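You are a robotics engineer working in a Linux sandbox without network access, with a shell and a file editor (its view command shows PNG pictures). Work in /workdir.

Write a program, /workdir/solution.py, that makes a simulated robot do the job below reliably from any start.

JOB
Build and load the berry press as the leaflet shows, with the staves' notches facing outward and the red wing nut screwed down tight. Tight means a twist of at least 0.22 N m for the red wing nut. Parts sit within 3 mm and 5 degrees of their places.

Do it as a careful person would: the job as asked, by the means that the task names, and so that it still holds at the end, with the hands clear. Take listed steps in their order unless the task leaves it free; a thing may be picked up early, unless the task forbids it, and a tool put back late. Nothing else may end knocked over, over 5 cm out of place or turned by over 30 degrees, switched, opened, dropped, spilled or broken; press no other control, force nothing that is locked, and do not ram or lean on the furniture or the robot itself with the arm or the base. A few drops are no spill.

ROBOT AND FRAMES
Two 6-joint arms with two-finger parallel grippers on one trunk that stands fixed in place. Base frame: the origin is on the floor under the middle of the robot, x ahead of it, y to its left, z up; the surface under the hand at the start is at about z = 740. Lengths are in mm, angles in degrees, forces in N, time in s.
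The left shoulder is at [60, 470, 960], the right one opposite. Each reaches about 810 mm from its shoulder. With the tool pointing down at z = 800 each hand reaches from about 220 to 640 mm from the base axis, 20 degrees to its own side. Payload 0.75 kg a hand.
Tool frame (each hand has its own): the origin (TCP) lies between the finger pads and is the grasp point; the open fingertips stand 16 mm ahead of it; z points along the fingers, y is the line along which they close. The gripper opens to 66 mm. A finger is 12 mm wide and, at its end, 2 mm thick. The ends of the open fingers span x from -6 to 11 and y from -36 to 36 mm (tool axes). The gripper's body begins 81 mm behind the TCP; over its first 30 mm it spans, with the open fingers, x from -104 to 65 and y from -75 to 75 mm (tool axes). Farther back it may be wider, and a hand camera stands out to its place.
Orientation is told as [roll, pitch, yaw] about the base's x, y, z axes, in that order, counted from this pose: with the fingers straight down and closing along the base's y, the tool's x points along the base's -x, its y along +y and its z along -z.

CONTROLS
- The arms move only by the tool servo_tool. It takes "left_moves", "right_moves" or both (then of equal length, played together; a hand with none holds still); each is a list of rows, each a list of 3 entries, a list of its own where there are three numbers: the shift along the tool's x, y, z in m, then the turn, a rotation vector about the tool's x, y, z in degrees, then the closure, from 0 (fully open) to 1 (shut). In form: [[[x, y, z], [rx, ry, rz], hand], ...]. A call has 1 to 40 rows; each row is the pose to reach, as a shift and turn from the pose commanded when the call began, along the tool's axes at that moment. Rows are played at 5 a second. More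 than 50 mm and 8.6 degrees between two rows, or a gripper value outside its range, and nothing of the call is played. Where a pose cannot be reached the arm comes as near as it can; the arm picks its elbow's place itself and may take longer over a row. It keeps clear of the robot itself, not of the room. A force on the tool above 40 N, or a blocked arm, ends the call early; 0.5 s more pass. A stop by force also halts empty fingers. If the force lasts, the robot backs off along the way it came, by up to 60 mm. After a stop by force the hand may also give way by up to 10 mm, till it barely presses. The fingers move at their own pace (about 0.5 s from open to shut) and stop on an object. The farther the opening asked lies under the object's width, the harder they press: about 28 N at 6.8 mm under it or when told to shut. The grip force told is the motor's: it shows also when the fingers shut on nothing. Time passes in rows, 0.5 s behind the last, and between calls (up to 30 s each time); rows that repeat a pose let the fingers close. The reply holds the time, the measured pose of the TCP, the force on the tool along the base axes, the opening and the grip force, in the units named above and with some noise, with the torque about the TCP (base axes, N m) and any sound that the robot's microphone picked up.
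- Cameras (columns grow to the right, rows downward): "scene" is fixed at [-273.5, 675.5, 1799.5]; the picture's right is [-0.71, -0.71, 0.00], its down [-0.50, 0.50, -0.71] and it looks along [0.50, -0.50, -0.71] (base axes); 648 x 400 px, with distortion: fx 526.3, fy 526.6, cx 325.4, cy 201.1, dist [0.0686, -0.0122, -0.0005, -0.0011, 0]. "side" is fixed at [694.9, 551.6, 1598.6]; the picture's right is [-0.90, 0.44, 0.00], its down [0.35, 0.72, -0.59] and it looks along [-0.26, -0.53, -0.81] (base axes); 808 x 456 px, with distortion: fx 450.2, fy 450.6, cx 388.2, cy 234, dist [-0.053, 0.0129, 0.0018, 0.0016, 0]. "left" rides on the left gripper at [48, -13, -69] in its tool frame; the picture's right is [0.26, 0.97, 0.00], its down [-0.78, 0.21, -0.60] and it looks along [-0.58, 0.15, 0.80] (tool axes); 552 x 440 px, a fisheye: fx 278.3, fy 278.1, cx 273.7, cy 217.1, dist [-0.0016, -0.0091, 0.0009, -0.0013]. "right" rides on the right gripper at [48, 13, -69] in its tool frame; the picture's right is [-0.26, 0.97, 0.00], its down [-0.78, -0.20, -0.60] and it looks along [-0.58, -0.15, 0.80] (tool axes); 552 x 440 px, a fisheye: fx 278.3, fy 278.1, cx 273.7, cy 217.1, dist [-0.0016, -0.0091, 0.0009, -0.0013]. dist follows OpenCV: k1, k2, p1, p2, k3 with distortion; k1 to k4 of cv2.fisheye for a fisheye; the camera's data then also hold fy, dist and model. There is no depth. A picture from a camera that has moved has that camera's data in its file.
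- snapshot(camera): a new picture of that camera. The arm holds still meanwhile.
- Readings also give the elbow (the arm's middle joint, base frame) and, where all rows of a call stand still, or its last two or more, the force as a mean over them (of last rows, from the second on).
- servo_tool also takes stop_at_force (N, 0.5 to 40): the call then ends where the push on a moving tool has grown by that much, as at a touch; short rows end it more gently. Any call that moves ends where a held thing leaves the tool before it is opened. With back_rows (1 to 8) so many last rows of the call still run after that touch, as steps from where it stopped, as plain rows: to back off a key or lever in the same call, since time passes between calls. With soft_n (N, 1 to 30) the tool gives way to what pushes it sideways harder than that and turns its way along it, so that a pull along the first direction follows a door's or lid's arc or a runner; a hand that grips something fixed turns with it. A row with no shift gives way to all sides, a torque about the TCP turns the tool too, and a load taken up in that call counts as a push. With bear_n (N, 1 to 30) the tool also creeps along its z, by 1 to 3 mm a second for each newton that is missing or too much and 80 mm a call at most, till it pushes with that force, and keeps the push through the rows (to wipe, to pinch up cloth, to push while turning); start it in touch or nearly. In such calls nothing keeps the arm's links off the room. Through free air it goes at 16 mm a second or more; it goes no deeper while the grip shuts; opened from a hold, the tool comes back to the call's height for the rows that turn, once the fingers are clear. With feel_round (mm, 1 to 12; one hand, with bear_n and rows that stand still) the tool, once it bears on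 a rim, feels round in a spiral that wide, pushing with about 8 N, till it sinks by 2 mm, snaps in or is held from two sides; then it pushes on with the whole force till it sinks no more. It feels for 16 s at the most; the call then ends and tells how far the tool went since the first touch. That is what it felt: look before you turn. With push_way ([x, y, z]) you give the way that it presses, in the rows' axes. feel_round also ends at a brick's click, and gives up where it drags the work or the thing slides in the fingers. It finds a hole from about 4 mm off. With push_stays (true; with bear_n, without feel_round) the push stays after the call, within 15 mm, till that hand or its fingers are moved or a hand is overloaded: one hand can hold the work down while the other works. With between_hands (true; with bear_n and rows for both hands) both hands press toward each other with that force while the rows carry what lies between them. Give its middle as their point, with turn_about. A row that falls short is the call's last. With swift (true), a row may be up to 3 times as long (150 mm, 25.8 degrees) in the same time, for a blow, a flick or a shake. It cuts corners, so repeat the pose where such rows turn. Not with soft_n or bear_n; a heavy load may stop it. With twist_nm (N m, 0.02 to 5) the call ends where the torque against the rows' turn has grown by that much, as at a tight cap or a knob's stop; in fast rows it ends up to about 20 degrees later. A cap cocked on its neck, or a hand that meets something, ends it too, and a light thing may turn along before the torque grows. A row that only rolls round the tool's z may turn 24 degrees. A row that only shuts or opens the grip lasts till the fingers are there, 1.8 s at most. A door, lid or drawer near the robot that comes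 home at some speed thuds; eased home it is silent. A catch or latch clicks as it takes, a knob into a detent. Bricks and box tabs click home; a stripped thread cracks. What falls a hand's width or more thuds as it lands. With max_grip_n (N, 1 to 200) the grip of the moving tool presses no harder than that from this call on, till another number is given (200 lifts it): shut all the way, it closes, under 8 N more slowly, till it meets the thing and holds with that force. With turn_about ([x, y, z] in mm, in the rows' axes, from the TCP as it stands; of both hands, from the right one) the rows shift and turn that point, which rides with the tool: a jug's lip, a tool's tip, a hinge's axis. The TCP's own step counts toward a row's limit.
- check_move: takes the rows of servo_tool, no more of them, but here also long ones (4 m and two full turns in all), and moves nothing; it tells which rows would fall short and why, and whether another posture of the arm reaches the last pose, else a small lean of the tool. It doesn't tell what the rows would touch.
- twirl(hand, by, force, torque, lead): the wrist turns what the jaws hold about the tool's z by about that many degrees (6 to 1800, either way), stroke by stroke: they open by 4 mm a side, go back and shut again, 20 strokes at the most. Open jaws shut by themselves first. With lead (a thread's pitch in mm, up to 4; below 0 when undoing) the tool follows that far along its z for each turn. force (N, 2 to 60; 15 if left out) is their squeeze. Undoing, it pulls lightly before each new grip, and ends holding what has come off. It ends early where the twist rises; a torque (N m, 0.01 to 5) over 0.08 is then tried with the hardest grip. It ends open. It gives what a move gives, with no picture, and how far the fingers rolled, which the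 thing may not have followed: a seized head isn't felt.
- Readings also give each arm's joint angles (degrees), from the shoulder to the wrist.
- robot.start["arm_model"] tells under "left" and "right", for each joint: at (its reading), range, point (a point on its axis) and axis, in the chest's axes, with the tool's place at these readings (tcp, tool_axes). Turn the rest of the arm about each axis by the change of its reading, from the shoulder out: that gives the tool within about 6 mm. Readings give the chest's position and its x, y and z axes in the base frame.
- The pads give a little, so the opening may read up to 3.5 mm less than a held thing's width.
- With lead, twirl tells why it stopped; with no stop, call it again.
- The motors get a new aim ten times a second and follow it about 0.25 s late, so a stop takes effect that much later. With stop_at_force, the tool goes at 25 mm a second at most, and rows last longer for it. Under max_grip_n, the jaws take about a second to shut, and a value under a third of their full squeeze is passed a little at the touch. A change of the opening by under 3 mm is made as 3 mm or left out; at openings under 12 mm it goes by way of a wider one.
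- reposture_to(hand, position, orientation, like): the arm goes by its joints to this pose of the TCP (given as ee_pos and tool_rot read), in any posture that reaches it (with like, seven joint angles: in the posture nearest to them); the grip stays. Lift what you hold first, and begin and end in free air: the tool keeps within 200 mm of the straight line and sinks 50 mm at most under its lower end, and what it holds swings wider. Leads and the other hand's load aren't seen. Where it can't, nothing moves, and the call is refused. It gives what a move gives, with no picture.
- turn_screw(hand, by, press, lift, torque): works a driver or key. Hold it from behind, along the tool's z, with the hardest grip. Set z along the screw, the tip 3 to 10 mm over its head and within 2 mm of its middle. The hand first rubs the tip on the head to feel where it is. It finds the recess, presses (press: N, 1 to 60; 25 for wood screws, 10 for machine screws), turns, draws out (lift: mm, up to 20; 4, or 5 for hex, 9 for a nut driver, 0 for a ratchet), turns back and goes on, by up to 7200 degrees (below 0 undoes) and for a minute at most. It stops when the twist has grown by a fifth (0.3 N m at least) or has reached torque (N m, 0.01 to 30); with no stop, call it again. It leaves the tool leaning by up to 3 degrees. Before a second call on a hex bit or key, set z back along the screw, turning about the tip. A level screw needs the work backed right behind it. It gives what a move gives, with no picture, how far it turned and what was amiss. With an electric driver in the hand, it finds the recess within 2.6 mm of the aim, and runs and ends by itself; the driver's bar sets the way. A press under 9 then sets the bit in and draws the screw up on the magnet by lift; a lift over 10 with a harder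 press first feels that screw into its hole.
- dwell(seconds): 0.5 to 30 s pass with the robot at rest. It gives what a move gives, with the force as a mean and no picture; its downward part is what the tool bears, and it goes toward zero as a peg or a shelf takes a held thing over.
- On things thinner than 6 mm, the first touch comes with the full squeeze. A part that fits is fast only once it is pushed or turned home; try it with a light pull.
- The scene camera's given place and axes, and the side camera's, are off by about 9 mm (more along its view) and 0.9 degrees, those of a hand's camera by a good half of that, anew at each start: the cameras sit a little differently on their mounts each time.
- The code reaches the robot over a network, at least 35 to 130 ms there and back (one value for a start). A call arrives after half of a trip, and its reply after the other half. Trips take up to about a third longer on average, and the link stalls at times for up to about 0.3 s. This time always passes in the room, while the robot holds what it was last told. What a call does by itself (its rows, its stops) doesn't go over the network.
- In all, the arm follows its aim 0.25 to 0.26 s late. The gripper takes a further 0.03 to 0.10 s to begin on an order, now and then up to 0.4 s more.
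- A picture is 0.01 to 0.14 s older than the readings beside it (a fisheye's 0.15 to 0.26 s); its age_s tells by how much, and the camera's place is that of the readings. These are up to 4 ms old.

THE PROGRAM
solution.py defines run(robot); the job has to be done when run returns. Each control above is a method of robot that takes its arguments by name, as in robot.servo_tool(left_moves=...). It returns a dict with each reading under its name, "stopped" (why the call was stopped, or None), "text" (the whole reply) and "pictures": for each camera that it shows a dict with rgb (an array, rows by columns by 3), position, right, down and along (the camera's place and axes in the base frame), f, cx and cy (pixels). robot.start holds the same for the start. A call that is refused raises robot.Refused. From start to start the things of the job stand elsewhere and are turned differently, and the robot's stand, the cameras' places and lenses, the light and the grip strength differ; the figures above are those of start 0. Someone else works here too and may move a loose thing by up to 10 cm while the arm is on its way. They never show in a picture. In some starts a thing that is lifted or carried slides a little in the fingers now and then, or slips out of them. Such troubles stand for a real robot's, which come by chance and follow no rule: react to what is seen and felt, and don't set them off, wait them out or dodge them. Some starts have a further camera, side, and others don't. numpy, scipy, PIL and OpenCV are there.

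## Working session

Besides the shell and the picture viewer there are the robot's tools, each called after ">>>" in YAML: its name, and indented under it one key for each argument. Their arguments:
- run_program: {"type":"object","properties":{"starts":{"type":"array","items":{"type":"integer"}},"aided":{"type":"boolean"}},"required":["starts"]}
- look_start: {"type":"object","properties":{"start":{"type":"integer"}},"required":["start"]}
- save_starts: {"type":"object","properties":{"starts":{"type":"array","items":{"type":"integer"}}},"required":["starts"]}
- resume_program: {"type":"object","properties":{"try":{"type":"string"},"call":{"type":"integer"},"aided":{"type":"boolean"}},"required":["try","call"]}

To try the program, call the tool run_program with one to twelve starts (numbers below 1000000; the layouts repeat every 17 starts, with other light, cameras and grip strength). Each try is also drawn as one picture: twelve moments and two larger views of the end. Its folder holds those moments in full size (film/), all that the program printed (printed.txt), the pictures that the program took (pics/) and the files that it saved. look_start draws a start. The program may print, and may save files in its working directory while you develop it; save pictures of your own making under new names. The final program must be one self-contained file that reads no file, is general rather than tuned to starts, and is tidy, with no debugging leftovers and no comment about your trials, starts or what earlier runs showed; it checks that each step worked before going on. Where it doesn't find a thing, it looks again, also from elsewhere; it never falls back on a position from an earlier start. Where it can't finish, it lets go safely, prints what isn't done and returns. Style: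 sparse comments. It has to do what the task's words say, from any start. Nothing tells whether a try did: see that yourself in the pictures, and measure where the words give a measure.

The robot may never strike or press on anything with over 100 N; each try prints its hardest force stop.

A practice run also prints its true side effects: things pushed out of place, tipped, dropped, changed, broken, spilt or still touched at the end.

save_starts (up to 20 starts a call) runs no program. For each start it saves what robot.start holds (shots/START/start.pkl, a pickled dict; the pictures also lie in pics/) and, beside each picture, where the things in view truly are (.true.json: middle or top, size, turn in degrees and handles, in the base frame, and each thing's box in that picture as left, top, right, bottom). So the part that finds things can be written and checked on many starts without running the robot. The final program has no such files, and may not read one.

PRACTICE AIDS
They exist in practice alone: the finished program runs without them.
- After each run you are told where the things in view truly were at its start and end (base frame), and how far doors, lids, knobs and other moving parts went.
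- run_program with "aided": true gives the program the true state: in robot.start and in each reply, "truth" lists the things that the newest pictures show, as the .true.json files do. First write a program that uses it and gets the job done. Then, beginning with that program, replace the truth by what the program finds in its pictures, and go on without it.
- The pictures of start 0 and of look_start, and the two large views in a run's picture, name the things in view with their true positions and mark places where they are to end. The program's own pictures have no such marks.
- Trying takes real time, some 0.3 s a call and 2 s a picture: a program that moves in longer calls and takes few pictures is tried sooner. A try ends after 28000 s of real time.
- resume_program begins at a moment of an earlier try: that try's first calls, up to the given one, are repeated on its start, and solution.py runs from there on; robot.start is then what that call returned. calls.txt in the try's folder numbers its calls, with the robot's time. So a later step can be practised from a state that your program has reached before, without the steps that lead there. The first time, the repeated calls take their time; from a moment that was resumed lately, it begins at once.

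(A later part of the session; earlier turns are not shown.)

```bash
cd /workdir && cat src/35_fit.py src/37_find.py src/38_calib.py
```

```text
class View:
    """A picture, with its camera's mount on the tool and the tool's estimated pose."""

    def __init__(self, pic, tool, mount, white=np.zeros(3), own=()):
        self.pic, self.lens = pic, Lens(pic)
        self.tool, self.mount, self.own = tool, mount, list(own)
        logs = np.log(cv2.GaussianBlur(pic['rgb'].astype(np.float32), (0, 0), 0.6) + 10) - np.float32(white)
        r, g, b = np.moveaxis(logs, 2, 0)
        self.tones = np.dstack([(r + g + b) / 3, r - g, b - g])
        self.masks = {}

    @property
    def camera(self):
        return self.tool @ self.mount

    def project(self, P):
        return self.lens.project(apply(inv(self.camera), P))

    def on_level(self, uv, z):
        D = self.lens.rays(uv) @ self.camera[:3, :3].T
        eye = self.camera[:3, 3]
        return eye + D * ((z - eye[2]) / np.minimum(D[:, 2], -1e-3))[:, None]

    def mask(self, colour):
        if colour not in self.masks:
            self.masks[colour] = COLOURS[colour](*np.moveaxis(self.tones, 2, 0)).astype(np.float32)
        return self.masks[colour]

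    def clear(self):
        """1 where the picture shows neither the lens's rim nor the hand."""
        if 'clear' not in self.masks:
            mask = self.lens.inside(np.dstack(np.meshgrid(*map(np.arange, self.lens.size))), 0).astype(np.float32)
            for shape, T, _ in solids(self, []):
                for corners in shape.cover.corners:
                    P = (corners + (corners[:, None] - corners) * np.linspace(0, 1, 6)[:, None, None, None]).reshape(-1, 3)
                    cv2.fillConvexPoly(mask, cv2.convexHull(self.project(apply(T, P)).astype(np.int32)), 0)
            self.masks['clear'] = mask
        return self.masks['clear']


class Body:
    """Shapes whose common pose a fit may change by about sigma, along and about the axes of a pivot."""

    def __init__(self, parts, T, sigma=0.0, held=False, pivot=None, seen=1.0):
        self.parts = [(parts, np.eye(4))] if isinstance(parts, Shape) else parts
        self.held, self.seen, self.prior = held, seen, T
        self.pivot = pivot if pivot is not None else np.eye(4) if held else pose(*T[:3, 3], yaw_of(T))
        self.sigma = np.maximum(np.broadcast_to(sigma, 6), 1e-3)
        self.d = np.zeros(6)
        self.score, self.count, self.spread = 0.0, 0, self.sigma

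    @property
    def T(self):
        return self.pivot @ motion(self.d) @ inv(self.pivot) @ self.prior

    def placed(self, view):
        return view.tool @ self.T if self.held else self.T


def solids(view, bodies):
    return [(shape, body.placed(view) @ at, body.seen) for body in bodies + view.own for shape, at in body.parts]


def covered(eye, P, things):
    hidden = np.zeros(len(P), bool)
    for shape, T, seen in things:
        M = inv(T)
        hidden[~hidden] = (shape if seen else shape.cover).hides(apply(M, eye), apply(M, P[~hidden]))
    return hidden


class Trace:
    """The edge points of one shape that a view shows, and the steps in the picture near them."""

    def __init__(self, view, shape, T, things, cropped=True):
        eye = view.camera[:3, 3]
        E = shape.outline(apply(inv(T), eye))
        E[:, :9] = np.c_[apply(T, E[:, :3]), E[:, 3:6] @ T[:3, :3].T, E[:, 6:9] @ T[:3, :3].T]
        E = E[view.lens.inside(view.project(E[:, :3]))] if cropped else E[np.abs(E[:, 6:9]).sum(1) > 0]
        E = E[~covered(eye, E[:, :3], things)]
        self.colour, self.P, self.uv = shape.colour, E[:, :3], view.project(E[:, :3])
        along = view.project(self.P + 0.1 * E[:, 3:6]) - self.uv
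        self.normal = unit(along) @ [[0, 1], [-1, 0]]
        self.normal[((view.project(self.P + 0.1 * E[:, 6:9]) - self.uv) * self.normal).sum(1) < 0] *= -1
        self.weight = E[:, 9] * np.minimum(1, np.linalg.norm(along, axis=1) / 0.07)
        self.rim = np.abs(E[:, 6:9]).sum(1) > 0
        if self.rim.any():
            beyond = eye + 1500 * view.lens.rays((self.uv + 2.5 * self.normal)[self.rim]) @ view.camera[:3, :3].T
            self.rim[self.rim] = ~covered(eye, beyond, [t for t in things if t[0].colour == shape.colour])

    def search(self, view, reach):
        s = np.arange(-reach - 4, reach + 5.0)
        line = self.uv[:, None] + s[:, None] * self.normal[:, None]
        side = (self.normal @ [[0, 1], [-1, 0]])[:, None] * 1.2
        tones = sum(sample(view.tones, line + k * side) for k in (-1, 0, 1)) / 3
        step = np.linalg.norm((tones[:, 2:] - tones[:, :-2]) * [1.0, 1.5, 1.5], axis=2)
        a, b, c = step[:, 2:-4], step[:, 3:-3], step[:, 4:-2]
        self.place = s[4:-4] + np.clip(0.5 * (a - c) / np.minimum(a - 2 * b + c, -1e-6), -0.5, 0.5)
        self.strength = np.where((b >= a) & (b > c) & (b > 0.025), b ** 2 / (b ** 2 + 0.07 ** 2), 0)
        m = sample(view.mask(self.colour), line)
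        inner, outer = (m[:, 1:-7] + m[:, 2:-6]) / 2, (m[:, 6:-2] + m[:, 7:-1]) / 2
        self.strength *= np.where(self.rim[:, None], (0.02 + inner) * (1 - 0.9 * outer), 0.4 * (0.05 + inner * outer))
        self.strength *= view.lens.inside(line[:, 4:-4], 2)

    def pull(self, view, X, width):
        """How far off the nearby steps lie, how well they match, and how that changes with each point."""
        now = view.project(X)
        miss = self.place - ((now - self.uv) * self.normal).sum(1)[:, None]
        like = self.strength * np.exp(-0.5 * (miss / width) ** 2)
        total = like.sum(1)
        grad = np.stack([((view.project(X + 0.1 * e) - now) * self.normal).sum(1) for e in np.eye(3)], 1) / 0.1
        return (like * miss).sum(1) / (total + 1e-9), total, grad


def fit(view, bodies, tool_sigma=0.0, reach=10, finest=0.8):
    """Moves the bodies and the view's tool pose till the bodies' edges lie on the picture's."""
    hand = Body([], view.tool, tool_sigma, pivot=pose(*view.tool[:3, 3]))
    watched = [b for b in bodies if b.seen]
    free = [hand] + [b for b in watched if b.sigma.max() > 0.01]
    stiffness = np.concatenate([b.sigma ** -2.0 for b in free])
    width = reach / 2
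    while True:
        things, traces = solids(view, bodies), []
        for b in watched:
            for shape, at in b.parts:
                trace = Trace(view, shape, b.placed(view) @ at, things)
                trace.search(view, int(2.5 * width) + 1)
                traces.append((b, trace, apply(inv(b.placed(view)), trace.P)))
        for w in np.maximum(width * np.array([1, 1, 0.8, 0.65, 0.55]), finest):
            H, g = np.diag(stiffness), -stiffness * np.concatenate([b.d for b in free])
            for b in watched:
                b.count = b.matched = 1e-9
            for b, trace, P in traces:
                X = apply(b.placed(view), P)
                miss, total, grad = trace.pull(view, X, w)
                weight = trace.weight * np.where(trace.rim, 1, min(1, (1.5 / w) ** 2))
                trust = weight * total / (total + 0.08)
                b.count, b.matched = b.count + weight.sum(), b.matched + trust.sum()
                trust *= b.seen * np.minimum(1, 0.25 + total) / (4 * min(w, 2.5) ** 2)
                J = np.zeros((len(X), len(g)))
                for i, f in enumerate(free):
                    if f is b or (f is hand and not b.held):
                        G = view.tool @ f.pivot if f.held else f.pivot
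                        arm = np.radians(np.cross(X - apply(G, f.d[:3]), grad))
                        J[:, 6 * i:6 * i + 6] = np.c_[grad @ G[:3, :3], arm @ G[:3, :3]] * (1 if f is b else -1)
                H += J.T @ (J * trust[:, None])
                g += J.T @ (trust * miss)
            for b, step in zip(free, np.linalg.solve(H, g).reshape(-1, 6)):
                b.d = b.d + step
            view.tool = hand.T
        if width <= finest:
            break
        width = max(width * 0.5, finest)
    for b in watched:
        b.score = b.matched / (b.count + 1)
    for b, spread in zip(free, np.sqrt(np.diag(np.linalg.inv(H))).reshape(-1, 6)):
        b.spread = spread
    view.spread, view.knowledge = hand.spread, np.linalg.inv(np.linalg.inv(H)[:6, :6]) - np.diag(stiffness[:6])


def hunt(view, parts, starts, reach):
    """For each start pose, the nearby level shift at which the outline best fences in the parts' colour."""
    colour = parts[0][0].colour
    blur = max(1.0, reach / 12)
    mask = cv2.GaussianBlur(view.mask(colour), (0, 0), blur)
    clear = view.clear()
    grid = np.stack(np.meshgrid(*[np.linspace(-reach, reach, 13)] * 2), -1).reshape(-1, 1, 2)
    found = []
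    for T in starts:
        things = [(shape, T @ at, 1) for shape, at in parts]
        traces = [Trace(view, shape, at, things, False) for shape, at, _ in things]
        uv, normal = (np.vstack([getattr(t, name)[t.rim] for t in traces]) for name in ('uv', 'normal'))
        if len(uv) < 8:
            continue
        every = len(uv) // 120 + 1
        uv, normal = uv[::every] + grid, normal[::every] * 1.8 * blur
        match = ((sample(mask, uv - normal) - sample(mask, uv + normal)) * sample(clear, uv)).mean(1)
        middle = apply(T, parts[0][0].ball()[0])
        moved = view.on_level(view.project(middle) + grid[match.argmax()], middle[2])[0]
        found.append((match.max(), shifted(T, moved - middle)))
    return sorted(found, key=lambda f: -f[0])


def swing(view, body, steps):
    """Starts a body at that one of a grid of motions at which its outline best fences in its colour."""
    shape, frame = body.parts[0][0], view.tool @ body.pivot if body.held else body.pivot
    trace = Trace(view, shape, body.placed(view), solids(view, [body]))
    if trace.rim.sum() < 8:
        return
    every = np.flatnonzero(trace.rim)[::trace.rim.sum() // 150 + 1]
    P, normal, weight = apply(inv(frame), trace.P[every]), trace.normal[every], trace.weight[every]
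    mask, D = cv2.GaussianBlur(view.mask(shape.colour), (0, 0), 1.5), np.array(list(product(*steps)), float)
    turns = Rotation.from_rotvec(D[:, 3:], degrees=True).as_matrix()
    uv = view.project(apply(frame, P @ turns.transpose(0, 2, 1) + D[:, None, :3]))
    match = (sample(mask, uv - 2.5 * normal) - sample(mask, uv + 2.5 * normal)) @ weight / weight.sum()
    body.d = D[np.argmax(match - 0.01 * np.linalg.norm(D / body.sigma, axis=1))]


def span(reach, step):
    return np.arange(-reach, reach + step / 2, step)


def blobs(view, colour, level, least):
    """Where the patches of a colour lie at that level, and their areas in square millimetres."""
    mask = cv2.morphologyEx((view.mask(colour) * view.clear() > 0.5).astype(np.uint8), cv2.MORPH_OPEN, np.ones((3, 3)))
    _, _, stats, middles = cv2.connectedComponentsWithStats(mask)
    found = []
    for pixels, uv in zip(stats[1:, cv2.CC_STAT_AREA], middles[1:]):
        p = view.on_level(uv, level)[0]
        scale = norm(p - view.camera[:3, 3]) / view.lens.f[0]
        if pixels * scale ** 2 > least and pixels > 40 and 120 < p[0] < 800 and abs(p[1]) < 750:
            found.append((p, pixels * scale ** 2, scale))
    return found


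def merit(view, body):
    """How well a fitted body matches: its edges, the colour they fence in, and how much of it is in view."""
    things, eye = solids(view, [body]), view.camera[:3, 3]
    steps, shown = [[0]], []
    for shape, T, _ in things[:len(body.parts)]:
        trace, mask = Trace(view, shape, T, things), view.mask(shape.colour)
        steps.append((sample(mask, trace.uv - 3 * trace.normal) - sample(mask, trace.uv + 3 * trace.normal))[trace.rim])
        uv = view.project(apply(T, shape.skin(6)))
        shown.append((sample(view.clear(), uv) * view.lens.inside(uv)).mean())
    return body.score * np.concatenate(steps).mean() * np.mean(shown)


def spot(view, kind, near=None, within=0.0):
    """Bodies of a kind that the view shows upright on their level, the best first."""
    tool, found = view.tool, []
    for p, area, scale in blobs(view, kind.shape.colour, kind.level + kind.middle[2], 0.35 * kind.radius ** 2):
        if area > 12 * kind.radius ** 2 or scale > 2.0 or (near is not None and norm((p - near)[:2]) > within):
            continue
        starts = [pose(p[0], p[1], kind.level, yaw) for yaw in range(0, kind.period, 15)]
        tried = []
        for match, T in hunt(view, kind.parts, starts, min(0.8 * kind.radius, 50) / scale):
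            if match < 0.12 or len(tried) == 3:
                break
            if all(abs(wrap(yaw_of(T) - yaw_of(S), kind.period)) > 35 for S in tried):
                tried.append(T)
                T = hunt(view, kind.parts, [T @ pose(yaw=a) for a in (-6, 0, 6)], 12)[0][1]
                body = Body(kind.parts, T, (8, 8, 0, 0, 0, 10))
                fit(view, [body], (0, 0, 3, 0.3, 0.3, 0), reach=int(3 + 6 / scale))
                body.merit = merit(view, body) + max(0, body.score - 0.55)
                view.tool = tool
                found.append(body)
    return sorted(found, key=lambda b: -b.merit)


def floor_plan(views):
    """How near the table's front edge lies, and points of the table where the leaflet or a wall stands."""
    P = np.stack(np.meshgrid(np.arange(120, 900, 6.0), np.arange(-800, 800, 6.0), TABLE), -1)[:, :, 0]
    wood, paper = np.zeros((2, *P.shape[:2]))
    for view in views:
        uv = view.project(P)
        sees = sample(view.clear(), uv) * view.lens.inside(uv) * (np.linalg.norm(P - view.camera[:3, 3], axis=2) < 750)
        wood += sees * sample(view.mask('table'), uv)
        paper += sees * sample(view.mask('paper'), uv)
    bare = cv2.morphologyEx((wood > 0.7).astype(np.uint8), cv2.MORPH_OPEN, np.ones((5, 5)))
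    front = np.median(P[0, bare.argmax(1), 0][np.abs(P[:, 0, 1]) < 250]) + 20
    _, labels, stats, _ = cv2.connectedComponentsWithStats(((paper > np.maximum(wood, 0.7)) & (P[..., 0] > 560)).astype(np.uint8))
    walls = ((labels > 0) & (stats[labels, cv2.CC_STAT_AREA] > 300)).astype(np.uint8)
    return front, P[cv2.morphologyEx(walls, cv2.MORPH_CLOSE, np.ones((9, 9))) > 0]


def sight_base(view, tool_sigma, facing=None):
    """The best match of the base in a view, as (merit, pose), or None; the view's tool pose is left as it was."""
    tool, best = view.tool, None
    yaws, turns = (range(0, 120, 12), (0, 120, 240)) if facing is None else ([facing], [0])
    for p, _, scale in blobs(view, 'green', TABLE + FLOOR, 7000):
        found = hunt(view, PRESS[:1], [pose(p[0], p[1], TABLE, yaw) for yaw in yaws], 40 / scale)
        found = found and hunt(view, PRESS[:1], [found[0][1] @ pose(yaw=yaw) for yaw in span(12, 4)], 12 / scale)
        for yaw in turns if found and found[0][0] > 0.1 else ():
            body = Body(PRESS, found[0][1] @ pose(yaw=yaw), (12, 12, 0, 0, 0, 3))
            fit(view, [body], tool_sigma, reach=16)
            view.tool = tool
            if body.score > 0.55 and (best is None or body.score > best[1].score):
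                best = (found[0][0] * body.score, body)
    return best and (best[0], best[1].T)


def calibrate(views):
    """The base's pose and both arms' joint offsets that agree with the survey's pictures."""
    loose = (10, 10, 10, 2.5, 2.5, 2.5)
    sightings = [(view, *found) for view in views for found in [sight_base(view, loose)] if found]
    if not sightings:
        return None, None

    def backing(T):
        return [(view, merit, S) for view, merit, S in sightings
                if norm(S[:3, 3] - T[:3, 3]) < 120 and abs(wrap(yaw_of(S) - yaw_of(T))) < 17]
    sightings = max((backing(T) for _, _, T in sightings), key=lambda group: sum(merit for _, merit, _ in group))
    seen = []
    for view, _, T in sightings:
        fit(view, [Body(PRESS, T)], loose, reach=12)
        scatter = np.linalg.inv(view.knowledge) + np.diag([2, 2, 2, 0.4, 0.4, 0.4]) ** 2
        seen.append((view, inv(T) @ view.tool, np.linalg.cholesky(np.linalg.inv(scatter)).T))

    def unpack(x):
        return pose(x[0], x[1], TABLE, x[2]), dict(zip(SHOULDER, x[3:].reshape(2, 6)))

    def misses(x):
        base, offsets = unpack(x)
        return np.concatenate([weight @ change(forward(view.side, view.q + offsets[view.side]), base @ tool)
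                               for view, tool, weight in seen] + [x[3:] / 2])
    T = sightings[0][2]
    return unpack(least_squares(misses, np.r_[T[:2, 3], yaw_of(T), np.zeros(12)], loss='soft_l1', f_scale=2).x)
```

```bash
cd /workdir && cat src/15_kin.py src/40_arm.py src/45_plan.py
```

```text
# ---------------------------------------------------------------- kinematics

SHOULDER = {'left': np.array([60.0, 470.0, 960.0]), 'right': np.array([60.0, -470.0, 960.0])}
DOWN = turn(EY * 180)
UPPER, FORE, HAND = np.array([59.55, 0, 300.0]), 300.0, 199.8
REACH = 590.0
PLATFORM = np.array([160.0, 838.0])  # its front face and its top


def forward(side, q):
    T = pose(*SHOULDER[side], q[0]) @ turn(EY * q[1]) @ pose(*UPPER) @ turn(EY * q[2]) @ pose(z=FORE, yaw=q[3])
    return T @ turn(EY * q[4]) @ pose(z=HAND, yaw=q[5])


def wrist(side, T):
    return T[:3, 3] - HAND * T[:3, 2] - SHOULDER[side]


def joints(side, T):
    w, upper, bend = wrist(side, T), norm(UPPER), np.arctan2(UPPER[0], UPPER[2])
    elbow = np.arccos(np.clip((w @ w - upper ** 2 - FORE ** 2) / (2 * FORE * upper), -1, 1))
    lift = np.arctan2(np.hypot(w[0], w[1]), w[2]) - np.arctan2(FORE * np.sin(elbow), upper + FORE * np.cos(elbow))
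    q = np.r_[heading(w), np.degrees([lift - bend, elbow + bend])]
    M = (inv(pose(yaw=q[0]) @ turn(EY * (q[1] + q[2]))) @ T)[:3, :3]
    return np.r_[q, heading(M[:, 2]), np.degrees(np.arccos(np.clip(M[2, 2], -1, 1))), heading(M[2] * [-1, 1, 1])]


def change(A, B):
    """Shift and turn from pose A to pose B, along the base axes."""
    return np.r_[B[:3, 3] - A[:3, 3], Rotation.from_matrix(B[:3, :3] @ A[:3, :3].T).as_rotvec(degrees=True)]


def jacobian(side, q):
    T = forward(side, q)
    return np.transpose([change(T, forward(side, q + 0.01 * e)) / 0.01 for e in np.eye(6)])


# ---------------------------------------------------------------- arms

OPEN = 66.0
SAG = np.array([0, 1.05, 0.55, 0, 0, 0])
FRICTION = np.array([0.12, 0.75, 0.4, 0.15, 0.15, 0.15])
MOUNTS = {'left': motion(np.array([47.7, -12.55, -69.1, -31.169, -23.951, 72.437])),
          'right': motion(np.array([47.4, 12.55, -69.85, -25.687, -33.353, 100.797]))}
FAST, CARRY, SLOW, CREEP = (46, 8.2), (34, 7), (12, 4), (4, 2)


class Slipped(Exception):
    """A move was cut short, or a part left the fingers."""


class Arm:
    """One arm. Poses are true ones: the joints' offsets, sag and friction are allowed for here."""

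    def __init__(self, robot, side):
        self.robot, self.side = robot, side
        self.mount, self.white = MOUNTS[side], np.zeros(3)
        self.offset = self.bias = self.way = np.zeros(6)
        self.sag, self.closure, self.command, self.synced = SAG, 0.0, None, False
        self.held = self.grasp = self.grip = self.girth = None
        self.note(robot.start)
        self.command = self.q

    def note(self, reply):
        T = np.eye(4)
        T[:3, :3] = Rotation.from_euler('xyz', reply[self.side + '_tool_rot'], degrees=True).as_matrix()
        T[:3, 3] = reply[self.side + '_ee_pos']
        self.reply, self.q = reply, joints(self.side, T @ DOWN)
        self.width, self.squeeze = reply[self.side + '_gripper_width'], reply[self.side + '_grasp_force']
        self.force = np.array(reply[self.side + '_force'])

    @property
    def tool(self):
        return forward(self.side, self.q + self.offset)

    def sync(self):
        """Makes the commanded pose a known one."""
        T = forward(self.side, self.q - SAG) @ DOWN
        try:
            self.note(self.robot.reposture_to(hand=self.side, position=T[:3, 3].tolist(),
                                              orientation=Rotation.from_matrix(T[:3, :3]).as_euler('xyz', degrees=True).tolist()))
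        except self.robot.Refused:
            return
        self.command, self.synced = joints(self.side, T @ DOWN), True

    def play(self, rows, command, **options):
        self.note(self.robot.servo_tool(**{self.side + '_moves': rows}, **options))
        self.command = command
        if self.reply['stopped']:
            log('STOPPED', self.reply['stopped'])  #D
            why, self.command, self.synced = self.reply['stopped'], self.q - SAG / 2, False
            self.sag, self.way = SAG, np.zeros(6)
            raise Slipped(why)
        if 'out of reach' in self.reply['text']:
            log('SHORT', [l[:170] for l in self.reply['text'].split('\n') if 'out of reach' in l])  #D
            short = gap(forward(self.side, command + SAG), forward(self.side, self.q))[0]
            self.command, self.sag, self.way = self.q - SAG / 2, SAG, np.zeros(6)
            self.sync()
            if short > 14:
                raise Slipped('out of reach')

    def send(self, commands, **options):
        """Plays joint commands as rows, in as few calls as may be."""
        while commands:
            poses = [forward(self.side, q) for q in [self.command] + commands[:40]]
            n = (np.cumsum([gap(a, b)[1] for a, b in zip(poses, poses[1:])]) < 176).sum()
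            steps = [offset(inv(poses[0]) @ T) for T in poses[1:n + 1]]
            self.play([[(d[:3] / 1000).tolist(), d[3:].tolist(), self.closure] for d in steps], commands[n - 1], **options)
            commands = commands[n:]

    def roll(self, angle, pace, **options):
        calls = int(abs(angle) / min(39 * pace, 190)) + 1
        rows = [[[0, 0, 0], [0, 0, float(a)], self.closure] for a in np.linspace(0, angle / calls, int(abs(angle) / calls / pace) + 2)[1:]]
        for _ in range(calls):
            self.play(rows, self.command + [0, 0, 0, 0, 0, angle / calls], **options)

    def rows(self, path, pace):
        """Commands, a row apart, along a path of true joint angles; friction is led by its width."""
        q, line = self.q, [self.command]
        for goal in np.asarray(path) - self.offset:
            self.way = np.where(np.abs(goal - q) > 0.04, np.sign(goal - q), self.way)
            q = np.where(np.abs(goal - q) > 0.04, goal, q)
            end = q - self.sag + FRICTION * self.way
            line.extend(np.linspace(line[-1], end, int(np.abs(end - line[-1]).max() / 3) + 2)[1:])
        poses = [forward(self.side, q) for q in line]
        length = np.cumsum([0] + [max(np.divide(gap(a, b), pace)) + 1e-6 for a, b in zip(poses, poses[1:])])
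        marks = np.linspace(0, length[-1], int(length[-1]) + 2)[1:]
        return list(np.transpose([np.interp(marks, length, column) for column in np.transpose(line)]))

    def follow(self, path, pace=SLOW, rest=2, **options):
        rows = self.rows(path, pace)
        self.send(rows + rows[-1:] * rest, **options)
        sag = np.clip(self.q - self.command + FRICTION * self.way, SAG - 0.6, SAG + 0.6)
        self.sag = self.sag + (sag - self.sag) * [0.5, 1, 1, 0.3, 0.3, 0.3]

    def line(self, goal, start=None):
        """Joint angles along a straight move of the tool."""
        start = self.tool if start is None else start
        d = change(start, goal)
        steps = np.linspace(0, 1, int(norm(d[:3]) / 12) + 2)[1:]
        return [joints(self.side, shifted(pose(*start[:3, 3]) @ turn(d[3:] * s) @ pose(*-start[:3, 3]) @ start, d[:3] * s))
                for s in steps]

    def move(self, goal, pace=SLOW, **options):
        self.follow(self.line(goal), pace, **options)

    def miss(self, goal, point):
        return np.r_[apply(goal, point) - apply(self.tool, point), change(self.tool, goal)[3:]]

    def settle(self, goal, point=np.zeros(3), within=0.5):
        """Brings a point that rides with the tool to its place; the wrist, with least friction, does the last bit."""
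        for _ in range(3):
            d = self.miss(goal, point)
            if norm(d[:2]) < 3.5 and abs(d[2]) < 2 and norm(d[3:5]) < 1.2:
                break
            self.move(goal)
        for _ in range(4):
            d = self.miss(goal, point)
            if norm(d[:2]) < within and abs(d[5]) < 0.8:
                break
            J = jacobian(self.side, self.q + self.offset)
            J[:3] += np.cross(np.radians(J[3:].T), self.tool[:3, :3] @ point).T
            weight = np.array([3, 3, 0.2, 0.3, 0.3, 1])
            dq = np.linalg.lstsq(J[:, 3:] * weight[:, None], d * weight, rcond=None)[0]
            self.way = self.way * [0, 0, 0, 1, 1, 1]
            self.follow([self.q + self.offset + np.r_[0, 0, 0, np.clip(dq, -2, 2)]], rest=1)
        log('settled', self.miss(goal, point))  #D

    def ease(self):
        """Takes the strain off the joints, where the hand is."""
        self.sag, self.way = SAG, np.zeros(6)
        self.send(self.rows([self.q + self.offset], SLOW))

    def open(self, width=OPEN):
        self.held, self.closure = None, 1 - min(width, OPEN) / OPEN
        for _ in range(3):
            try:
                return self.send([self.command] * 3, max_grip_n=200)
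            except Slipped:
                self.sync()

    def close(self, force):
        self.closure = 1.0
        self.send([self.command] * 3, max_grip_n=force)

    def picture(self):
        return self.robot.snapshot(camera=self.side)['pictures'][self.side]

    def view(self, pic=None, q=None, width=None):
        q = self.q if q is None else q
        view = View(pic or self.picture(), forward(self.side, q + self.offset), self.mount, self.white,
                    fingers(width or self.width, held=True, seen=0))
        view.side, view.q = self.side, q
        return view

    def adopt(self, view):
        """Takes the tool pose that a fit has found."""
        self.offset = joints(self.side, view.tool) - view.q

    def tune_camera(self, shots):
        """The table's colour, and the camera's place as the open fingers show it."""
        grid = np.mgrid[60:500:6, 20:200:6].reshape(2, -1).T
        samples = []
        for pic, q in shots:
            view = self.view(pic, q)
            P = view.on_level(grid, TABLE)
            u, v = grid[view.lens.inside(grid) & (P[:, 0] > 300) & (P[:, 0] < 620) & (np.abs(P[:, 1]) < 560)].T
            samples.append(np.log(pic['rgb'][v, u] + 10.0))
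        self.white = np.median(np.vstack(samples), 0)
        mean = dict(shots[0][0], rgb=np.mean([pic['rgb'] for pic, _ in shots], 0))
        fits = []
        for depth in (0, -6, 6):
            view, pair = View(mean, np.eye(4), MOUNTS[self.side] @ pose(z=depth), self.white), fingers(self.width)
            fit(view, pair, (4, 4, 4, 0.35, 0.35, 0.35), reach=36)
            fits.append((min(finger.score for finger in pair), view.camera))
        self.mount = max(fits, key=lambda f: f[0])[1]
        log(self.side, 'mount', change(MOUNTS[self.side], self.mount), [round(f[0], 2) for f in fits])  #D


# ---------------------------------------------------------------- planning

class Grasp:
    """The tool's pose on a part, with the fingertip pads at a point of it."""

    def __init__(self, point, yaw, tilt, width, slack=12.0, cost=0.0, pad=(4, 0, 8), aside=(0, 0, 0)):
        self.T = pose(*point, yaw) @ turn(EY * tilt) @ DOWN @ pose(*np.negative(pad))
        self.entry = pose(*aside) @ self.T
        self.width, self.opening, self.cost = width, min(width + slack, OPEN), cost


TILTS = (0, 12, -12, 24, -24, 35, -35, 45, -45)
GRASPS = {
    STAVE: [Grasp((0, -2.7, 87.5), yaw, tilt, 8.6, 5.5, aside=(0, -1, 0)) for yaw in (0, 180) for tilt in TILTS]
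    + [Grasp((0, y, z), yaw, tilt, 29, 7, 1.0) for y, z in ((-2, 88), (0, 83)) for yaw in (90, 270) for tilt in TILTS],
    BAG: [Grasp((x, -0.5, 44), yaw, tilt, 36.5 - x * x / 200, 9, (x / 14) ** 2)
          for x in (0, 19, -19, 24, -24) for yaw in (0, 180) for tilt in TILTS],
    HOOP: [Grasp(polar(a, r, 11.5), a + yaw, tilt, width, 8, cost) for yaw in (90, 270) for tilt in TILTS[:5]
           for a, r, width, cost in [(0, 79.2, 24.5, 0)] + [(a, 70, 6, 1) for a in (36, 72, 108, 144)]],
    BOARD: [Grasp((0, 1.5, 31), yaw, tilt, 15, 9) for yaw in range(0, 360, 30) for tilt in TILTS],
    BLOCK: [Grasp((0, 0, 26), 0, tilt, 56) for tilt in TILTS]
    + [Grasp((0, y, 26), 90, tilt, 24, 9, abs(y) / 20) for y in (0, 14, -14) for tilt in TILTS],
    PLATE: [Grasp((0, 0, 16), 0, tilt, 31.6, 16) for tilt in TILTS],
    NUT: [Grasp((0, 0, 15), 0, tilt, 33.2, 16) for tilt in TILTS]
    + [Grasp((0, 0, 16), yaw, tilt, 33.2, 16, 1.0) for yaw in (30, -30) for tilt in TILTS[:7]],
}
BACK = 45.0


class Thing:
    def __init__(self, kind, T):
        self.kind, self.T, self.seat, self.amiss = kind, T, None, False
        self.failures = Counter()

    def points(self):
        return apply(self.T, self.kind.shape.skin(1.5))


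class Relief:
    """The heights of all that stands on the table, widened by several margins."""

    CELL, CORNER, SIZE = 1.5, np.array([60.0, -900.0]), (600, 1200)
    MARGINS = (1.5, 3, 4.5, 7.5, 12, 18)

    def __init__(self, points):
        heights = np.full(self.SIZE, TABLE - 20, np.float32)
        np.maximum.at(heights, self.cells(points), points[:, 2])
        discs = [cv2.getStructuringElement(cv2.MORPH_ELLIPSE, (int(2 * m / self.CELL) + 1,) * 2) for m in self.MARGINS]
        self.levels = [cv2.dilate(heights, disc) + m / 2 for m, disc in zip(self.MARGINS, discs)]

    def cells(self, P):
        return tuple(np.clip((P[:, :2] - self.CORNER) / self.CELL, 0, np.subtract(self.SIZE, 1)).astype(int).T)

    def drop(self, P):
        """How far the points can sink before they meet something."""
        return (P[:, 2] - np.maximum(self.levels[0][self.cells(P)], TABLE)).min()

    def room(self, P):
        """The widest margin that all the points keep."""
        cells, room = self.cells(P), 0.0
        for margin, level in zip(self.MARGINS, self.levels):
            if (P[:, 2] <= level[cells]).any():
                break
            room = margin
        return room


def forearm(side, q):
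    """Points along the underside of the forearm."""
    T = pose(*SHOULDER[side], q[0]) @ turn(EY * q[1]) @ pose(*UPPER) @ turn(EY * q[2])
    return apply(T, [(20, y, z) for y in (-20, 0, 20) for z in range(100, 320, 20)]) - 15 * EZ


def reachable(side, T):
    w = wrist(side, T)
    if norm(w) > REACH or norm(w[:2]) < 170 or w[0] < 70:
        return False
    q = joints(side, T)
    return abs(q[3]) < 80 and 15 < q[4] < 120 and abs(q[5]) < 166


def leeway(side, T):
    """How far the hand keeps from the platform that the arms stand on."""
    return (apply(T, hand_cloud(side, OPEN)[::4])[:, ::2] - PLATFORM).max(1).min()


def lean_to_reach(side, T, point):
    """The pose, tipped toward the shoulder about a point of the tool as far as the arm's length needs."""
    pivot, axis = pose(*apply(T, point)), unit(np.cross(wrist(side, T), EZ))
    for angle in np.arange(0, 40, 0.5):
        leaned = pivot @ turn(axis * angle) @ inv(pivot) @ T
        if norm(wrist(side, leaned)) <= REACH:
            break
    return leaned


def rate(side, T, opening, relief, rise):
    """What it costs to have the fingers open at a pose, come there from behind and rise from there; inf if it can't be."""
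    lean = lean_of(T @ DOWN)
    if lean > 50 or norm(wrist(side, shifted(T, rise * EZ))) > REACH or not reachable(side, T):
        return np.inf
    P, q = apply(T, hand_cloud(side, opening)), joints(side, T)
    if P[:, 2].min() < TABLE + 2 or P[:len(HANDS[side].skin(7)), 2].min() < TABLE + 12 or relief.room(forearm(side, q)) < 18:
        return np.inf
    room, free = relief.room(P), min(leeway(side, T), leeway(side, T @ pose(z=-BACK)))
    for back in (15, 30, BACK) if room and lean > 1 else ():
        room = min(room, relief.room(P - back * T[:3, 2]))
    if not room or free < 0:
        return np.inf
    strain = max(0, norm(wrist(side, T)) - 570) / 20 + (q[5] / 200) ** 2 + max(0, 30 - q[4]) / 10
    return 9 / room + (lean / 30) ** 2 + strain + max(0, 20 - free) / 4


def station(side, kind, T, grasp, relief, rise, period=None):
    """The best way to hold a part at a pose, among those that its symmetry allows: cost and the part's pose."""
    poses = [T @ pose(yaw=a) for a in range(0, 360, period or kind.period)]
    return min(((rate(side, P @ grasp.T, grasp.opening, relief, rise), P) for P in poses), key=lambda option: option[0])


def skewed(side, kind, T, grasp, relief, rise):
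    """The best way to take a loose block askew, so that the closing fingers turn it square."""
    poses = [(abs(a) / 8, T @ pose(yaw=a + b)) for a in (15, -15, 28, -28) for b in (0, 180)]
    return min(((extra + rate(side, P @ grasp.T, OPEN, relief, rise), P) for extra, P in poses), key=lambda option: option[0])


def route(side, start, goal, cloud, point, relief):
    """Joint angles from one tool pose up, over all that is in the way and down to another."""
    def raised(T, level):
        for _ in range(3):
            T = lean_to_reach(side, shifted(T, EZ * max(0, level - apply(T, cloud)[:, 2].min())), point)
        return T

    def column(T, level):
        low = apply(T, cloud)[:, 2].min()
        return [T] + [raised(T, z) for z in np.arange(level, low, -12)[::-1]]

    def across(stops, level):
        Q = [joints(side, T) for T in stops]
        Q = np.vstack([np.linspace(a, b, int(np.abs((b - a) * [3, 3, 3, 1, 1, 0.5]).max() / 6) + 2) for a, b in zip(Q, Q[1:])])
        return [raised(forward(side, q), level) for q in Q]

    for near in (None, 340):
        for level in (800, 830, 860, 885, 910, 940, 975, 1000):
            up, down = column(start, level), column(goal, level)[::-1]
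            stops = [up[-1], down[0]]
            if near:
                pulled = [shifted(T, unit(wrist(side, T) * [1, 1, 0]) * min(0, near - norm(wrist(side, T)[:2]))) for T in stops]
                stops[1:1] = pulled
            over = across(stops, level)
            if all(leeway(side, T) > 10 and relief.room(np.vstack([apply(T, cloud), forearm(side, joints(side, T))])) >= 12 for T in over):
                return [joints(side, T) for T in up + over + down]
    log('NO FREE ROUTE')  #D
    return [joints(side, T) for T in up + over + down]
```

```bash
cd /workdir && cat src/50_bench.py src/55_planner.py
```

```text
# ---------------------------------------------------------------- the bench

class Seat:
    """A place on the press: its pose on the base and the depth to which it holds a part.

    The part comes from `aside` to the `mouth`, is steadied again at the height `pause` unless the seat guides it,
    and slides home by itself from the height `fall`.
    """

    def __init__(self, kind, at, depth, aside=(0, 0), mouth=(0, 0), pause=None, fall=0.0):
        self.kind, self.at, self.depth = kind, at, depth
        self.aside, self.mouth, self.pause, self.fall = pose(*aside), pose(*mouth), pause, fall

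    def error(self, T):
        """How far a part at this pose on the base is from its place, along and about the seat's axes."""
        T = inv(self.at) @ T
        spin = wrap(yaw_of(T), self.kind.period) * (self.kind not in (PLATE, NUT))
        return np.r_[apply(T, self.kind.middle) - self.kind.middle, lean_of(T), spin]

    def rejects(self, T):
        d = self.error(T)
        return bool(d[2] > 4 or (abs(d[4]) > 3.2 and self.kind is not STAVE) or (self.pause and norm(d[:2]) > 2.1))


LOAD, THREAD = FLOOR + 62, 195.0
SEATS = {
    BAG: [Seat(BAG, pose(yaw=a) @ pose(y=29.5, z=FLOOR), 17.5, (0, 12), pause=5) for a in (0, 180)],
    STAVE: [Seat(STAVE, pose(yaw=a) @ pose(y=62.7, z=FLOOR), 17.5, (0, 8)) for a in range(0, 360, 36)],
    HOOP: [Seat(HOOP, pose(z=FLOOR + 77.6), 18, fall=7)],
    BOARD: [Seat(BOARD, pose(yaw=a) @ pose(y=27.5, z=LOAD), 33, (0, 12), (0, -1.2), 17) for a in (0, 180)],
    BLOCK: [Seat(BLOCK, pose(yaw=a) @ pose(x=24, z=LOAD + 13.7), 27, (10, 0), (2, 0), 5) for a in (0, 180)],
    PLATE: [Seat(PLATE, pose(z=LOAD + 49.7), SPINDLE_TOP - LOAD - 49.7)],
    NUT: [Seat(NUT, pose(z=THREAD), SPINDLE_TOP - THREAD, fall=3)],
}
SWEEPS = ([(-5, 250, -5), (25, 250, -5), (55, 270, -5), (55, 470, 8), (25, 470, 8), (-5, 470, 8)],
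          [(-20, 380, 0), (10, 360, 0), (40, 360, 0), (70, 400, 0), (40, 520, 15), (10, 520, 15), (10, 210, -15), (40, 210, -15)])
ARM_DOUBT = (4, 4, 3, 0.6, 0.6, 0.6)


class Unfinished(Exception):
    pass


class Bench:
    """What is known of the table, and the ways to look at it and to move over it."""

    def __init__(self, robot):
        self.arms = {side: Arm(robot, side) for side in SHOULDER}
        self.base = self.front = self.busy = None
        self.things, self.fixtures, self.walls = [], [], np.zeros((0, 3))

    def of(self, kind):
        return [thing for thing in self.things if thing.kind is kind]

    def relief(self, *without):
        press = apply(self.base, np.vstack([BASE.skin(1.5), SPINDLE.skin(1.5), SPOUT.skin(1.5)]))
        loose = [thing.points() for thing in self.things + self.fixtures if thing not in without]
        return Relief(np.vstack([press, self.walls + 330 * EZ] + loose))

    @staticmethod
    def outlook(side, angle, radius, tilt, z=1030):
        angle *= -np.sign(SHOULDER[side][1])
        return pose(*(SHOULDER[side] + polar(angle, radius))[:2], z, angle) @ turn(EY * -tilt) @ DOWN

    def cloud(self, arm):
        """Points of the hand and its load in the tool's frame, and the lowest of them."""
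        if arm.held:
            shape = arm.held.kind.shape
            return np.vstack([hand_cloud(arm.side, round(arm.width)), apply(arm.grip, shape.skin(4))]), arm.grip[:3, 3]
        return hand_cloud(arm.side, round(arm.width)), np.array([4.0, 0, 16])

    def travel(self, arm, goal):
        if self.busy not in (None, arm):
            self.park(self.busy)
        self.busy = arm
        if not arm.synced:
            arm.sync()
        path = route(arm.side, arm.tool, goal, *self.cloud(arm), self.relief(arm.held))
        arm.sag = SAG
        arm.follow(path, CARRY if arm.held else FAST)
        drift, arm.offset = arm.offset - arm.bias, arm.bias
        log('arrived', change(goal, forward(arm.side, arm.q + arm.offset + drift)))  #D

    def park(self, arm):
        self.busy = None
        goal = self.outlook(arm.side, -10, 260, 0, 1060)
        if self.base is None:
            arm.follow([joints(arm.side, goal)], FAST, 0)
        else:
            self.travel(arm, goal)
        self.busy = None

    def sweep(self, arm, outlooks):
        shots = []
        for place in outlooks:
            goal = self.outlook(arm.side, *place)
            if self.base is None:
                arm.follow([joints(arm.side, goal)], FAST)
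            else:
                self.travel(arm, goal)
            shots.append((arm.picture(), arm.q))
        self.park(arm)
        return shots

    def survey(self):
        """Looks the table over, tunes cameras and arms on the base, and notes where the parts are."""
        for arm in self.arms.values():
            arm.sync()
            self.park(arm)
        shots = {arm: [] for arm in self.arms.values()}
        for outlooks in SWEEPS:
            for arm in shots:
                shots[arm] += self.sweep(arm, outlooks)
                arm.tune_camera(shots[arm])
            base, offsets = calibrate([arm.view(*shot) for arm in shots for shot in shots[arm]])
            if base is None:
                continue
            self.base, self.things, self.fixtures = base, [], []
            for arm in shots:
                arm.offset = arm.bias = offsets[arm.side]
            views = [arm.view(*shot) for arm in shots for shot in shots[arm]]
            self.front, self.walls = floor_plan(views)
            log('base', offset(base), offsets, 'front', self.front)  #D
            if min([self.gather(views, kind) for kind in (HOOP, STAVE, BAG, NUT, PLATE, BLOCK, BOARD)]) > 0.3:
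                break
        if self.base is None:
            raise Unfinished('the press base was not found')

    def overlooks(self, p):
        """Arms and tool poses from which a point of the table and its surroundings can be seen."""
        side = min(SHOULDER, key=lambda side: norm(p - SHOULDER[side]))
        reach, inward = (p - SHOULDER[side])[:2], -np.sign(SHOULDER[side][1])
        for aslant, short in ((0, 70), (14, 150), (-14, 150), (0, 0)):
            radius = np.clip(norm(reach) - short, 210, 470)
            tilt = np.clip((norm(reach) - short - radius) / 6, -15, 20)
            yield self.arms[side], self.outlook(side, np.clip(inward * heading(reach) + aslant, -30, 70), radius, tilt)

    def find(self, thing):
        """Looks for a part that isn't where it was thought to be: first near that place, then all over the table."""
        kind, p, views = thing.kind, thing.T[:3, 3], []
        log('LOST', kind.name, p)  #D
        self.things.remove(thing)
        ghost = Thing(kind, thing.T)
        tours = [[place] for place in self.overlooks(p)]
        tours += [[(arm, self.outlook(side, *place)) for place in sweep] for sweep in SWEEPS for side, arm in self.arms.items()]
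        for tour in tours:
            self.fixtures.append(ghost)
            for arm, goal in tour:
                self.travel(arm, goal)
                views.append(arm.view())
            self.fixtures.remove(ghost)
            if self.gather(views[-len(tour):], kind):
                return
        raise Unfinished('the ' + kind.name + ' was not found again')

    def check_base(self, arm):
        view, bodies = self.look(arm, press=True, reach=20)
        arm.adopt(view)
        return bodies['press'].score > 0.5

    def place_base(self, arm):
        """Measures where the base has been shifted to, and takes along what is seated on it; False if it isn't seen."""
        view, steady = arm.view(), (1, 1, 3, 0.5, 0.5, 0.3)
        found = sight_base(view, steady, yaw_of(self.base))
        body = Body(PRESS, found[1] if found else self.base, (8, 8, 0, 0, 0, 3))
        fit(view, [body], steady, 10 if found else 24)
        log('place base %.2f' % body.score, bool(found), change(self.base, body.T))  #D
        show(view, {'press': body})  #D
        if body.score < 0.55:
            return False
        for thing in self.things:
            thing.T = body.T @ inv(self.base) @ thing.T if thing.seat else thing.T
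        self.base = body.T
        arm.adopt(view)
        return True

    def find_base(self):
        for arm, goal in self.overlooks(self.base[:3, 3]):
            self.travel(arm, goal)
            if self.place_base(arm):
                return
        raise Unfinished('the press base was not found again')

    def vacant(self, kind, T):
        """Whether a part could lie there, going by the others."""
        p = apply(T, kind.middle)
        near = [t for t in self.things if np.linalg.norm((t.points() - p)[:, :2], axis=1).min() < 8]
        return not near and norm((p - self.base[:3, 3])[:2]) > 80 and p[0] > self.front - 50

    def gather(self, views, kind):
        """Adds the missing parts of a kind that the views show; returns the least merit among them."""
        merits = [1.0]
        for group, fixture in ((STAVE_ROWS, RACK), (BAG_PAIR, TRAY)):
            if group.shape is kind.shape and not self.of(kind):
                best = max((body for view in views for body in spot(view, group)), key=lambda b: b.merit, default=None)
                if best and best.merit > 0.2:
                    facing = best.T @ pose(yaw=180 * (best.T[0, 1] > 0))
                    self.things += [Thing(kind, facing @ at) for _, at in group.parts]
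                    self.fixtures.append(Thing(fixture, best.T))
                    merits.append(best.merit)
                    log('group', group.name, offset(best.T), best.merit)  #D
        if len(self.of(kind)) < len(SEATS[kind]):
            for body in sorted((body for view in views for body in spot(view, kind)), key=lambda b: -b.merit):
                if len(self.of(kind)) < len(SEATS[kind]) and body.merit > 0.2 and self.vacant(kind, body.T):
                    self.things.append(Thing(kind, body.T))
                    merits.append(body.merit)
                    log('found', kind.name, offset(body.T), body.merit)  #D
        return min(merits) * (len(self.of(kind)) == len(SEATS[kind]))

    @staticmethod
    def feel_grip(arm, view):
        """Measures how the part sits in the fingers."""
        hoop = arm.held.kind is HOOP
        body = Body(arm.held.kind.parts, arm.grip, (2.5, 0.7, 2.5, 4 if hoop else 1.5, 5, 2.5), held=True, pivot=pose(4, 0, 8))
        swing(view, body, [span(6, 2), [0], span(6, 2), span(8 if hoop else 2, 2), span(12, 1.5), [0]])
        fit(view, [body], reach=6)
        log('grip %.2f' % body.score, body.d)  #D
        arm.grip = body.T
        return Body(body.parts, body.T, held=True)

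    def look(self, arm, doubts=None, press=False, reach=14, view=None):
        """Fits the held part, the press and the doubted things to a picture; returns the view and the bodies."""
        view, doubts = view or arm.view(), doubts or {}
        view.masks['oak'] = view.mask('tan' if press or arm.held else 'glossy oak')
        bodies = {'press': Body(PRESS, self.base, seen=press)}
        for thing in self.things:
            if thing is arm.held:
                bodies[thing] = self.feel_grip(arm, view)
            elif norm(thing.T[:3, 3] - view.camera[:3, 3]) < 330 or thing in doubts:
                middle = pose(*apply(thing.T, thing.kind.middle), yaw_of(thing.T))
                bodies[thing] = Body(thing.kind.parts, thing.T, doubts.get(thing, 0), pivot=middle, seen=thing in doubts)
        fit(view, list(bodies.values()), ARM_DOUBT, reach)
        show(view, bodies)  #D
        return view, bodies


# ---------------------------------------------------------------- choosing moves

def clearance(seat):
    """How far a part has to rise to be free."""
    return seat.depth + 5 if seat else 20


class Planner(Bench):
    @staticmethod
    def holds(kind, T, relief, rise, how=station):
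        """Cost and pose for each arm and grasp that can hold a part there."""
        found = {(side, grasp): how(side, kind, T, grasp, relief, rise) for side in SHOULDER for grasp in GRASPS[kind]}
        return {key: value for key, value in found.items() if value[0] < np.inf}

    def takes(self, thing):
        """The ways to take a part from where it is."""
        relief = self.relief(thing)
        found = self.holds(thing.kind, thing.T, relief, clearance(thing.seat))
        if thing.kind is BLOCK and not thing.seat and min([cost for cost, _ in found.values()], default=np.inf) > 4:
            askew = self.holds(BLOCK, thing.T, relief, clearance(None), skewed)
            found = {key: value for key, value in askew.items() if key[1].width < 30} | found
        return found

    def spots(self, kind, relief, order):
        """Free poses on the table, in the order of a cost of their places."""
        places = [np.array([x, y, TABLE]) for x in np.arange(max(self.front + kind.radius - 10, 245), 640, 20) for y in range(-600, 601, 20)]
        cloud = kind.shape.skin(4) * [1, 1, 0]
        for p in sorted(places, key=order)[:500]:
            for yaw in range(0, kind.period, 45):
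                if relief.room(apply(pose(*p, yaw), cloud)) >= 12:
                    yield pose(*p, yaw)

    def halts(self, thing, seat, relief):
        """Where a part may be put down to be taken up anew: the pose, and the seat if it is one."""
        for other in SEATS[thing.kind]:
            if other is not seat and all(t.seat is not other for t in self.things):
                yield self.base @ other.at, other
        if thing.kind is not STAVE or lean_of(thing.T) > 30:
            for T in self.spots(thing.kind, relief, lambda p: max(norm((p - s)[:2]) for s in SHOULDER.values())):
                yield T, None

    def plan(self, things, seat):
        """The next move toward filling a seat: thing, arm, grasp, the thing's pose, its goal and the seat there."""
        kind, picks, options = seat.kind, {thing: self.takes(thing) for thing in things}, []
        if kind is STAVE:
            awkward = [t for t in things if picks[t] and min(cost + key[1].cost * 9 for key, (cost, _) in picks[t].items()) > 9]
            things = [t for t in things if t.seat] or awkward or things
        relief = self.relief(*things[:len(things) == 1], *[t for t in things if t.seat is seat])
        if kind is HOOP:
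            relief = self.relief(*things, *self.of(STAVE))
        ends = self.holds(kind, self.base @ seat.at, relief, clearance(seat), partial(station, period=15) if kind is NUT else station)

        def pair(thing, places, then, there):
            for key in picks[thing].keys() & places.keys():
                cost = picks[thing][key][0] + places[key][0] + key[1].cost + then + 2 * thing.failures[key]
                options.append((cost, thing, self.arms[key[0]], key[1], picks[thing][key][1], places[key][1], there))
        for thing in things:
            pair(thing, ends, 0, seat)
        if ends and min([o[0] for o in options], default=99) > 11:
            thing = min(things, key=lambda t: min([cost for cost, _ in picks[t].values()], default=np.inf))
            first, last = (sorted(d, key=lambda key: d[key][0] + key[1].cost)[:14] for d in (picks[thing], ends))
            relief, enough = self.relief(thing), len(options) + 100
            for T, there in self.halts(thing, seat, relief) if first else ():
                rise = clearance(there)
                onward = min(station(side, kind, T, grasp, relief, rise)[0] + ends[side, grasp][0] + grasp.cost for side, grasp in last)
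                if onward < np.inf:
                    places = {key: station(key[0], kind, T, key[1], relief, rise) for key in (picks[thing] if there else first)}
                    extra = 7 if there and there.pause else 3
                    pair(thing, {key: place for key, place in places.items() if place[0] < np.inf}, onward + extra, there)
                if len(options) > enough:
                    break
        best = min(options, key=lambda o: o[0], default=[np.inf])
        log('plan', kind.name, SEATS[kind].index(seat), 'cost %.1f' % best[0], len(ends), [len(p) for p in picks.values()])  #D
        return best[1:] if best[0] < np.inf else None

    @staticmethod
    def awkwardness(p):
        """About how many extra moves the job takes with the base at this point."""
        left, right = (norm((p - SHOULDER[side])[:2]) for side in ('left', 'right'))
        ring = np.array([p + polar(a, 62) for a in range(0, 360, 18)])
        far = [np.linalg.norm((ring - SHOULDER[side])[:, :2], axis=1) > 564 for side in ('left', 'right')]
        if min(left, right) > 530 or (far[0] & far[1]).any():
            return 100 + min(left, right) / 100
        return far[0].sum() * 0.6 + np.clip((right - 570) / 16, 0, 7)

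    def better_place(self):
        """A pull on the base that pays, if any: the arm, the shift, and the parts that lie in the way."""
        here = self.base[:3, 3]
        movable = [t for t in self.things if t.kind not in (STAVE, BAG)]
        fixed = np.vstack([t.points()[::5] for t in self.things + self.fixtures if t not in movable] + [self.walls])
        trees = [cKDTree(P[:, :2]) for P in [fixed] + [t.points()[::5] for t in movable]]
        feet = np.vstack([BASE.skin(4), SPOUT.skin(4)]) @ self.base[:3, :3].T
        feet = feet[np.linalg.norm(feet[:, :2], axis=1) > 100][::4, :2]

        def room(p):
            return np.array([min(tree.query(feet + p[:2])[0].min(), tree.query(p[:2])[0] - 98) for tree in trees])
        needed, best = np.minimum(room(here) - 1, 12), (self.awkwardness(here), None, None, [])
        for side, aslant, length in product(SHOULDER, span(24, 6), range(20, 200, 10)):
            shift = polar(heading(SHOULDER[side] - here) + aslant, length)
            goal = here + shift
            cost = max(self.awkwardness(goal + polar(a, 7)) for a in (-45, 45)) + 1 + length / 120 + (aslant / 14) ** 2
            if cost >= best[0] or goal[0] < min(self.front + 100, here[0]) or room(goal)[0] < 18:
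                continue
            blocked = (room(goal) < 18) | (np.array([room(p) for p in np.linspace(here, goal, 10)]) < needed).any(0)
            cost += 2.5 * blocked.sum()
            if not blocked[0] and cost < best[0] and self.rim_grasp(side, shift) is not None:
                best = cost, side, shift, [t for t, b in zip(movable, blocked[1:]) if b]
        return best[1:]

    def clearing(self, thing, shift):
        """A move that takes a part out of the way of the base."""
        kind, relief = thing.kind, self.relief(thing)
        picks = self.takes(thing)
        first = sorted(picks, key=lambda key: picks[key][0] + key[1].cost)[:10]
        track = np.linspace(self.base[:3, 3], self.base[:3, 3] + shift, 10)
        home = SHOULDER[min(SHOULDER, key=lambda side: norm(thing.T[:3, 3] - SHOULDER[side]))]

        def order(p):
            close = np.linalg.norm(track - p, axis=1).min() < 145 + kind.radius
            return norm(p - thing.T[:3, 3]) + 3 * max(0, abs(norm((p - home)[:2]) - 430) - 110) + 1e4 * close
        for T in self.spots(kind, relief, order):
            for side, grasp in first:
                cost, goal = station(side, kind, T, grasp, relief, clearance(None))
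                if cost < 3.5:
                    return thing, self.arms[side], grasp, picks[side, grasp][1], goal, None
        return None

    def rim_grasp(self, side, shift):
        """A tool pose on the base's rim from which an arm can draw it that way."""
        poses = [pose(*self.base[:3, 3], heading(shift)) @ Grasp((94.2, 0, 59.5), yaw, 0, 5).T for yaw in (90, 270)]
        return next((T for T in poses if reachable(side, T) and reachable(side, shifted(T, 1.3 * shift))), None)
```

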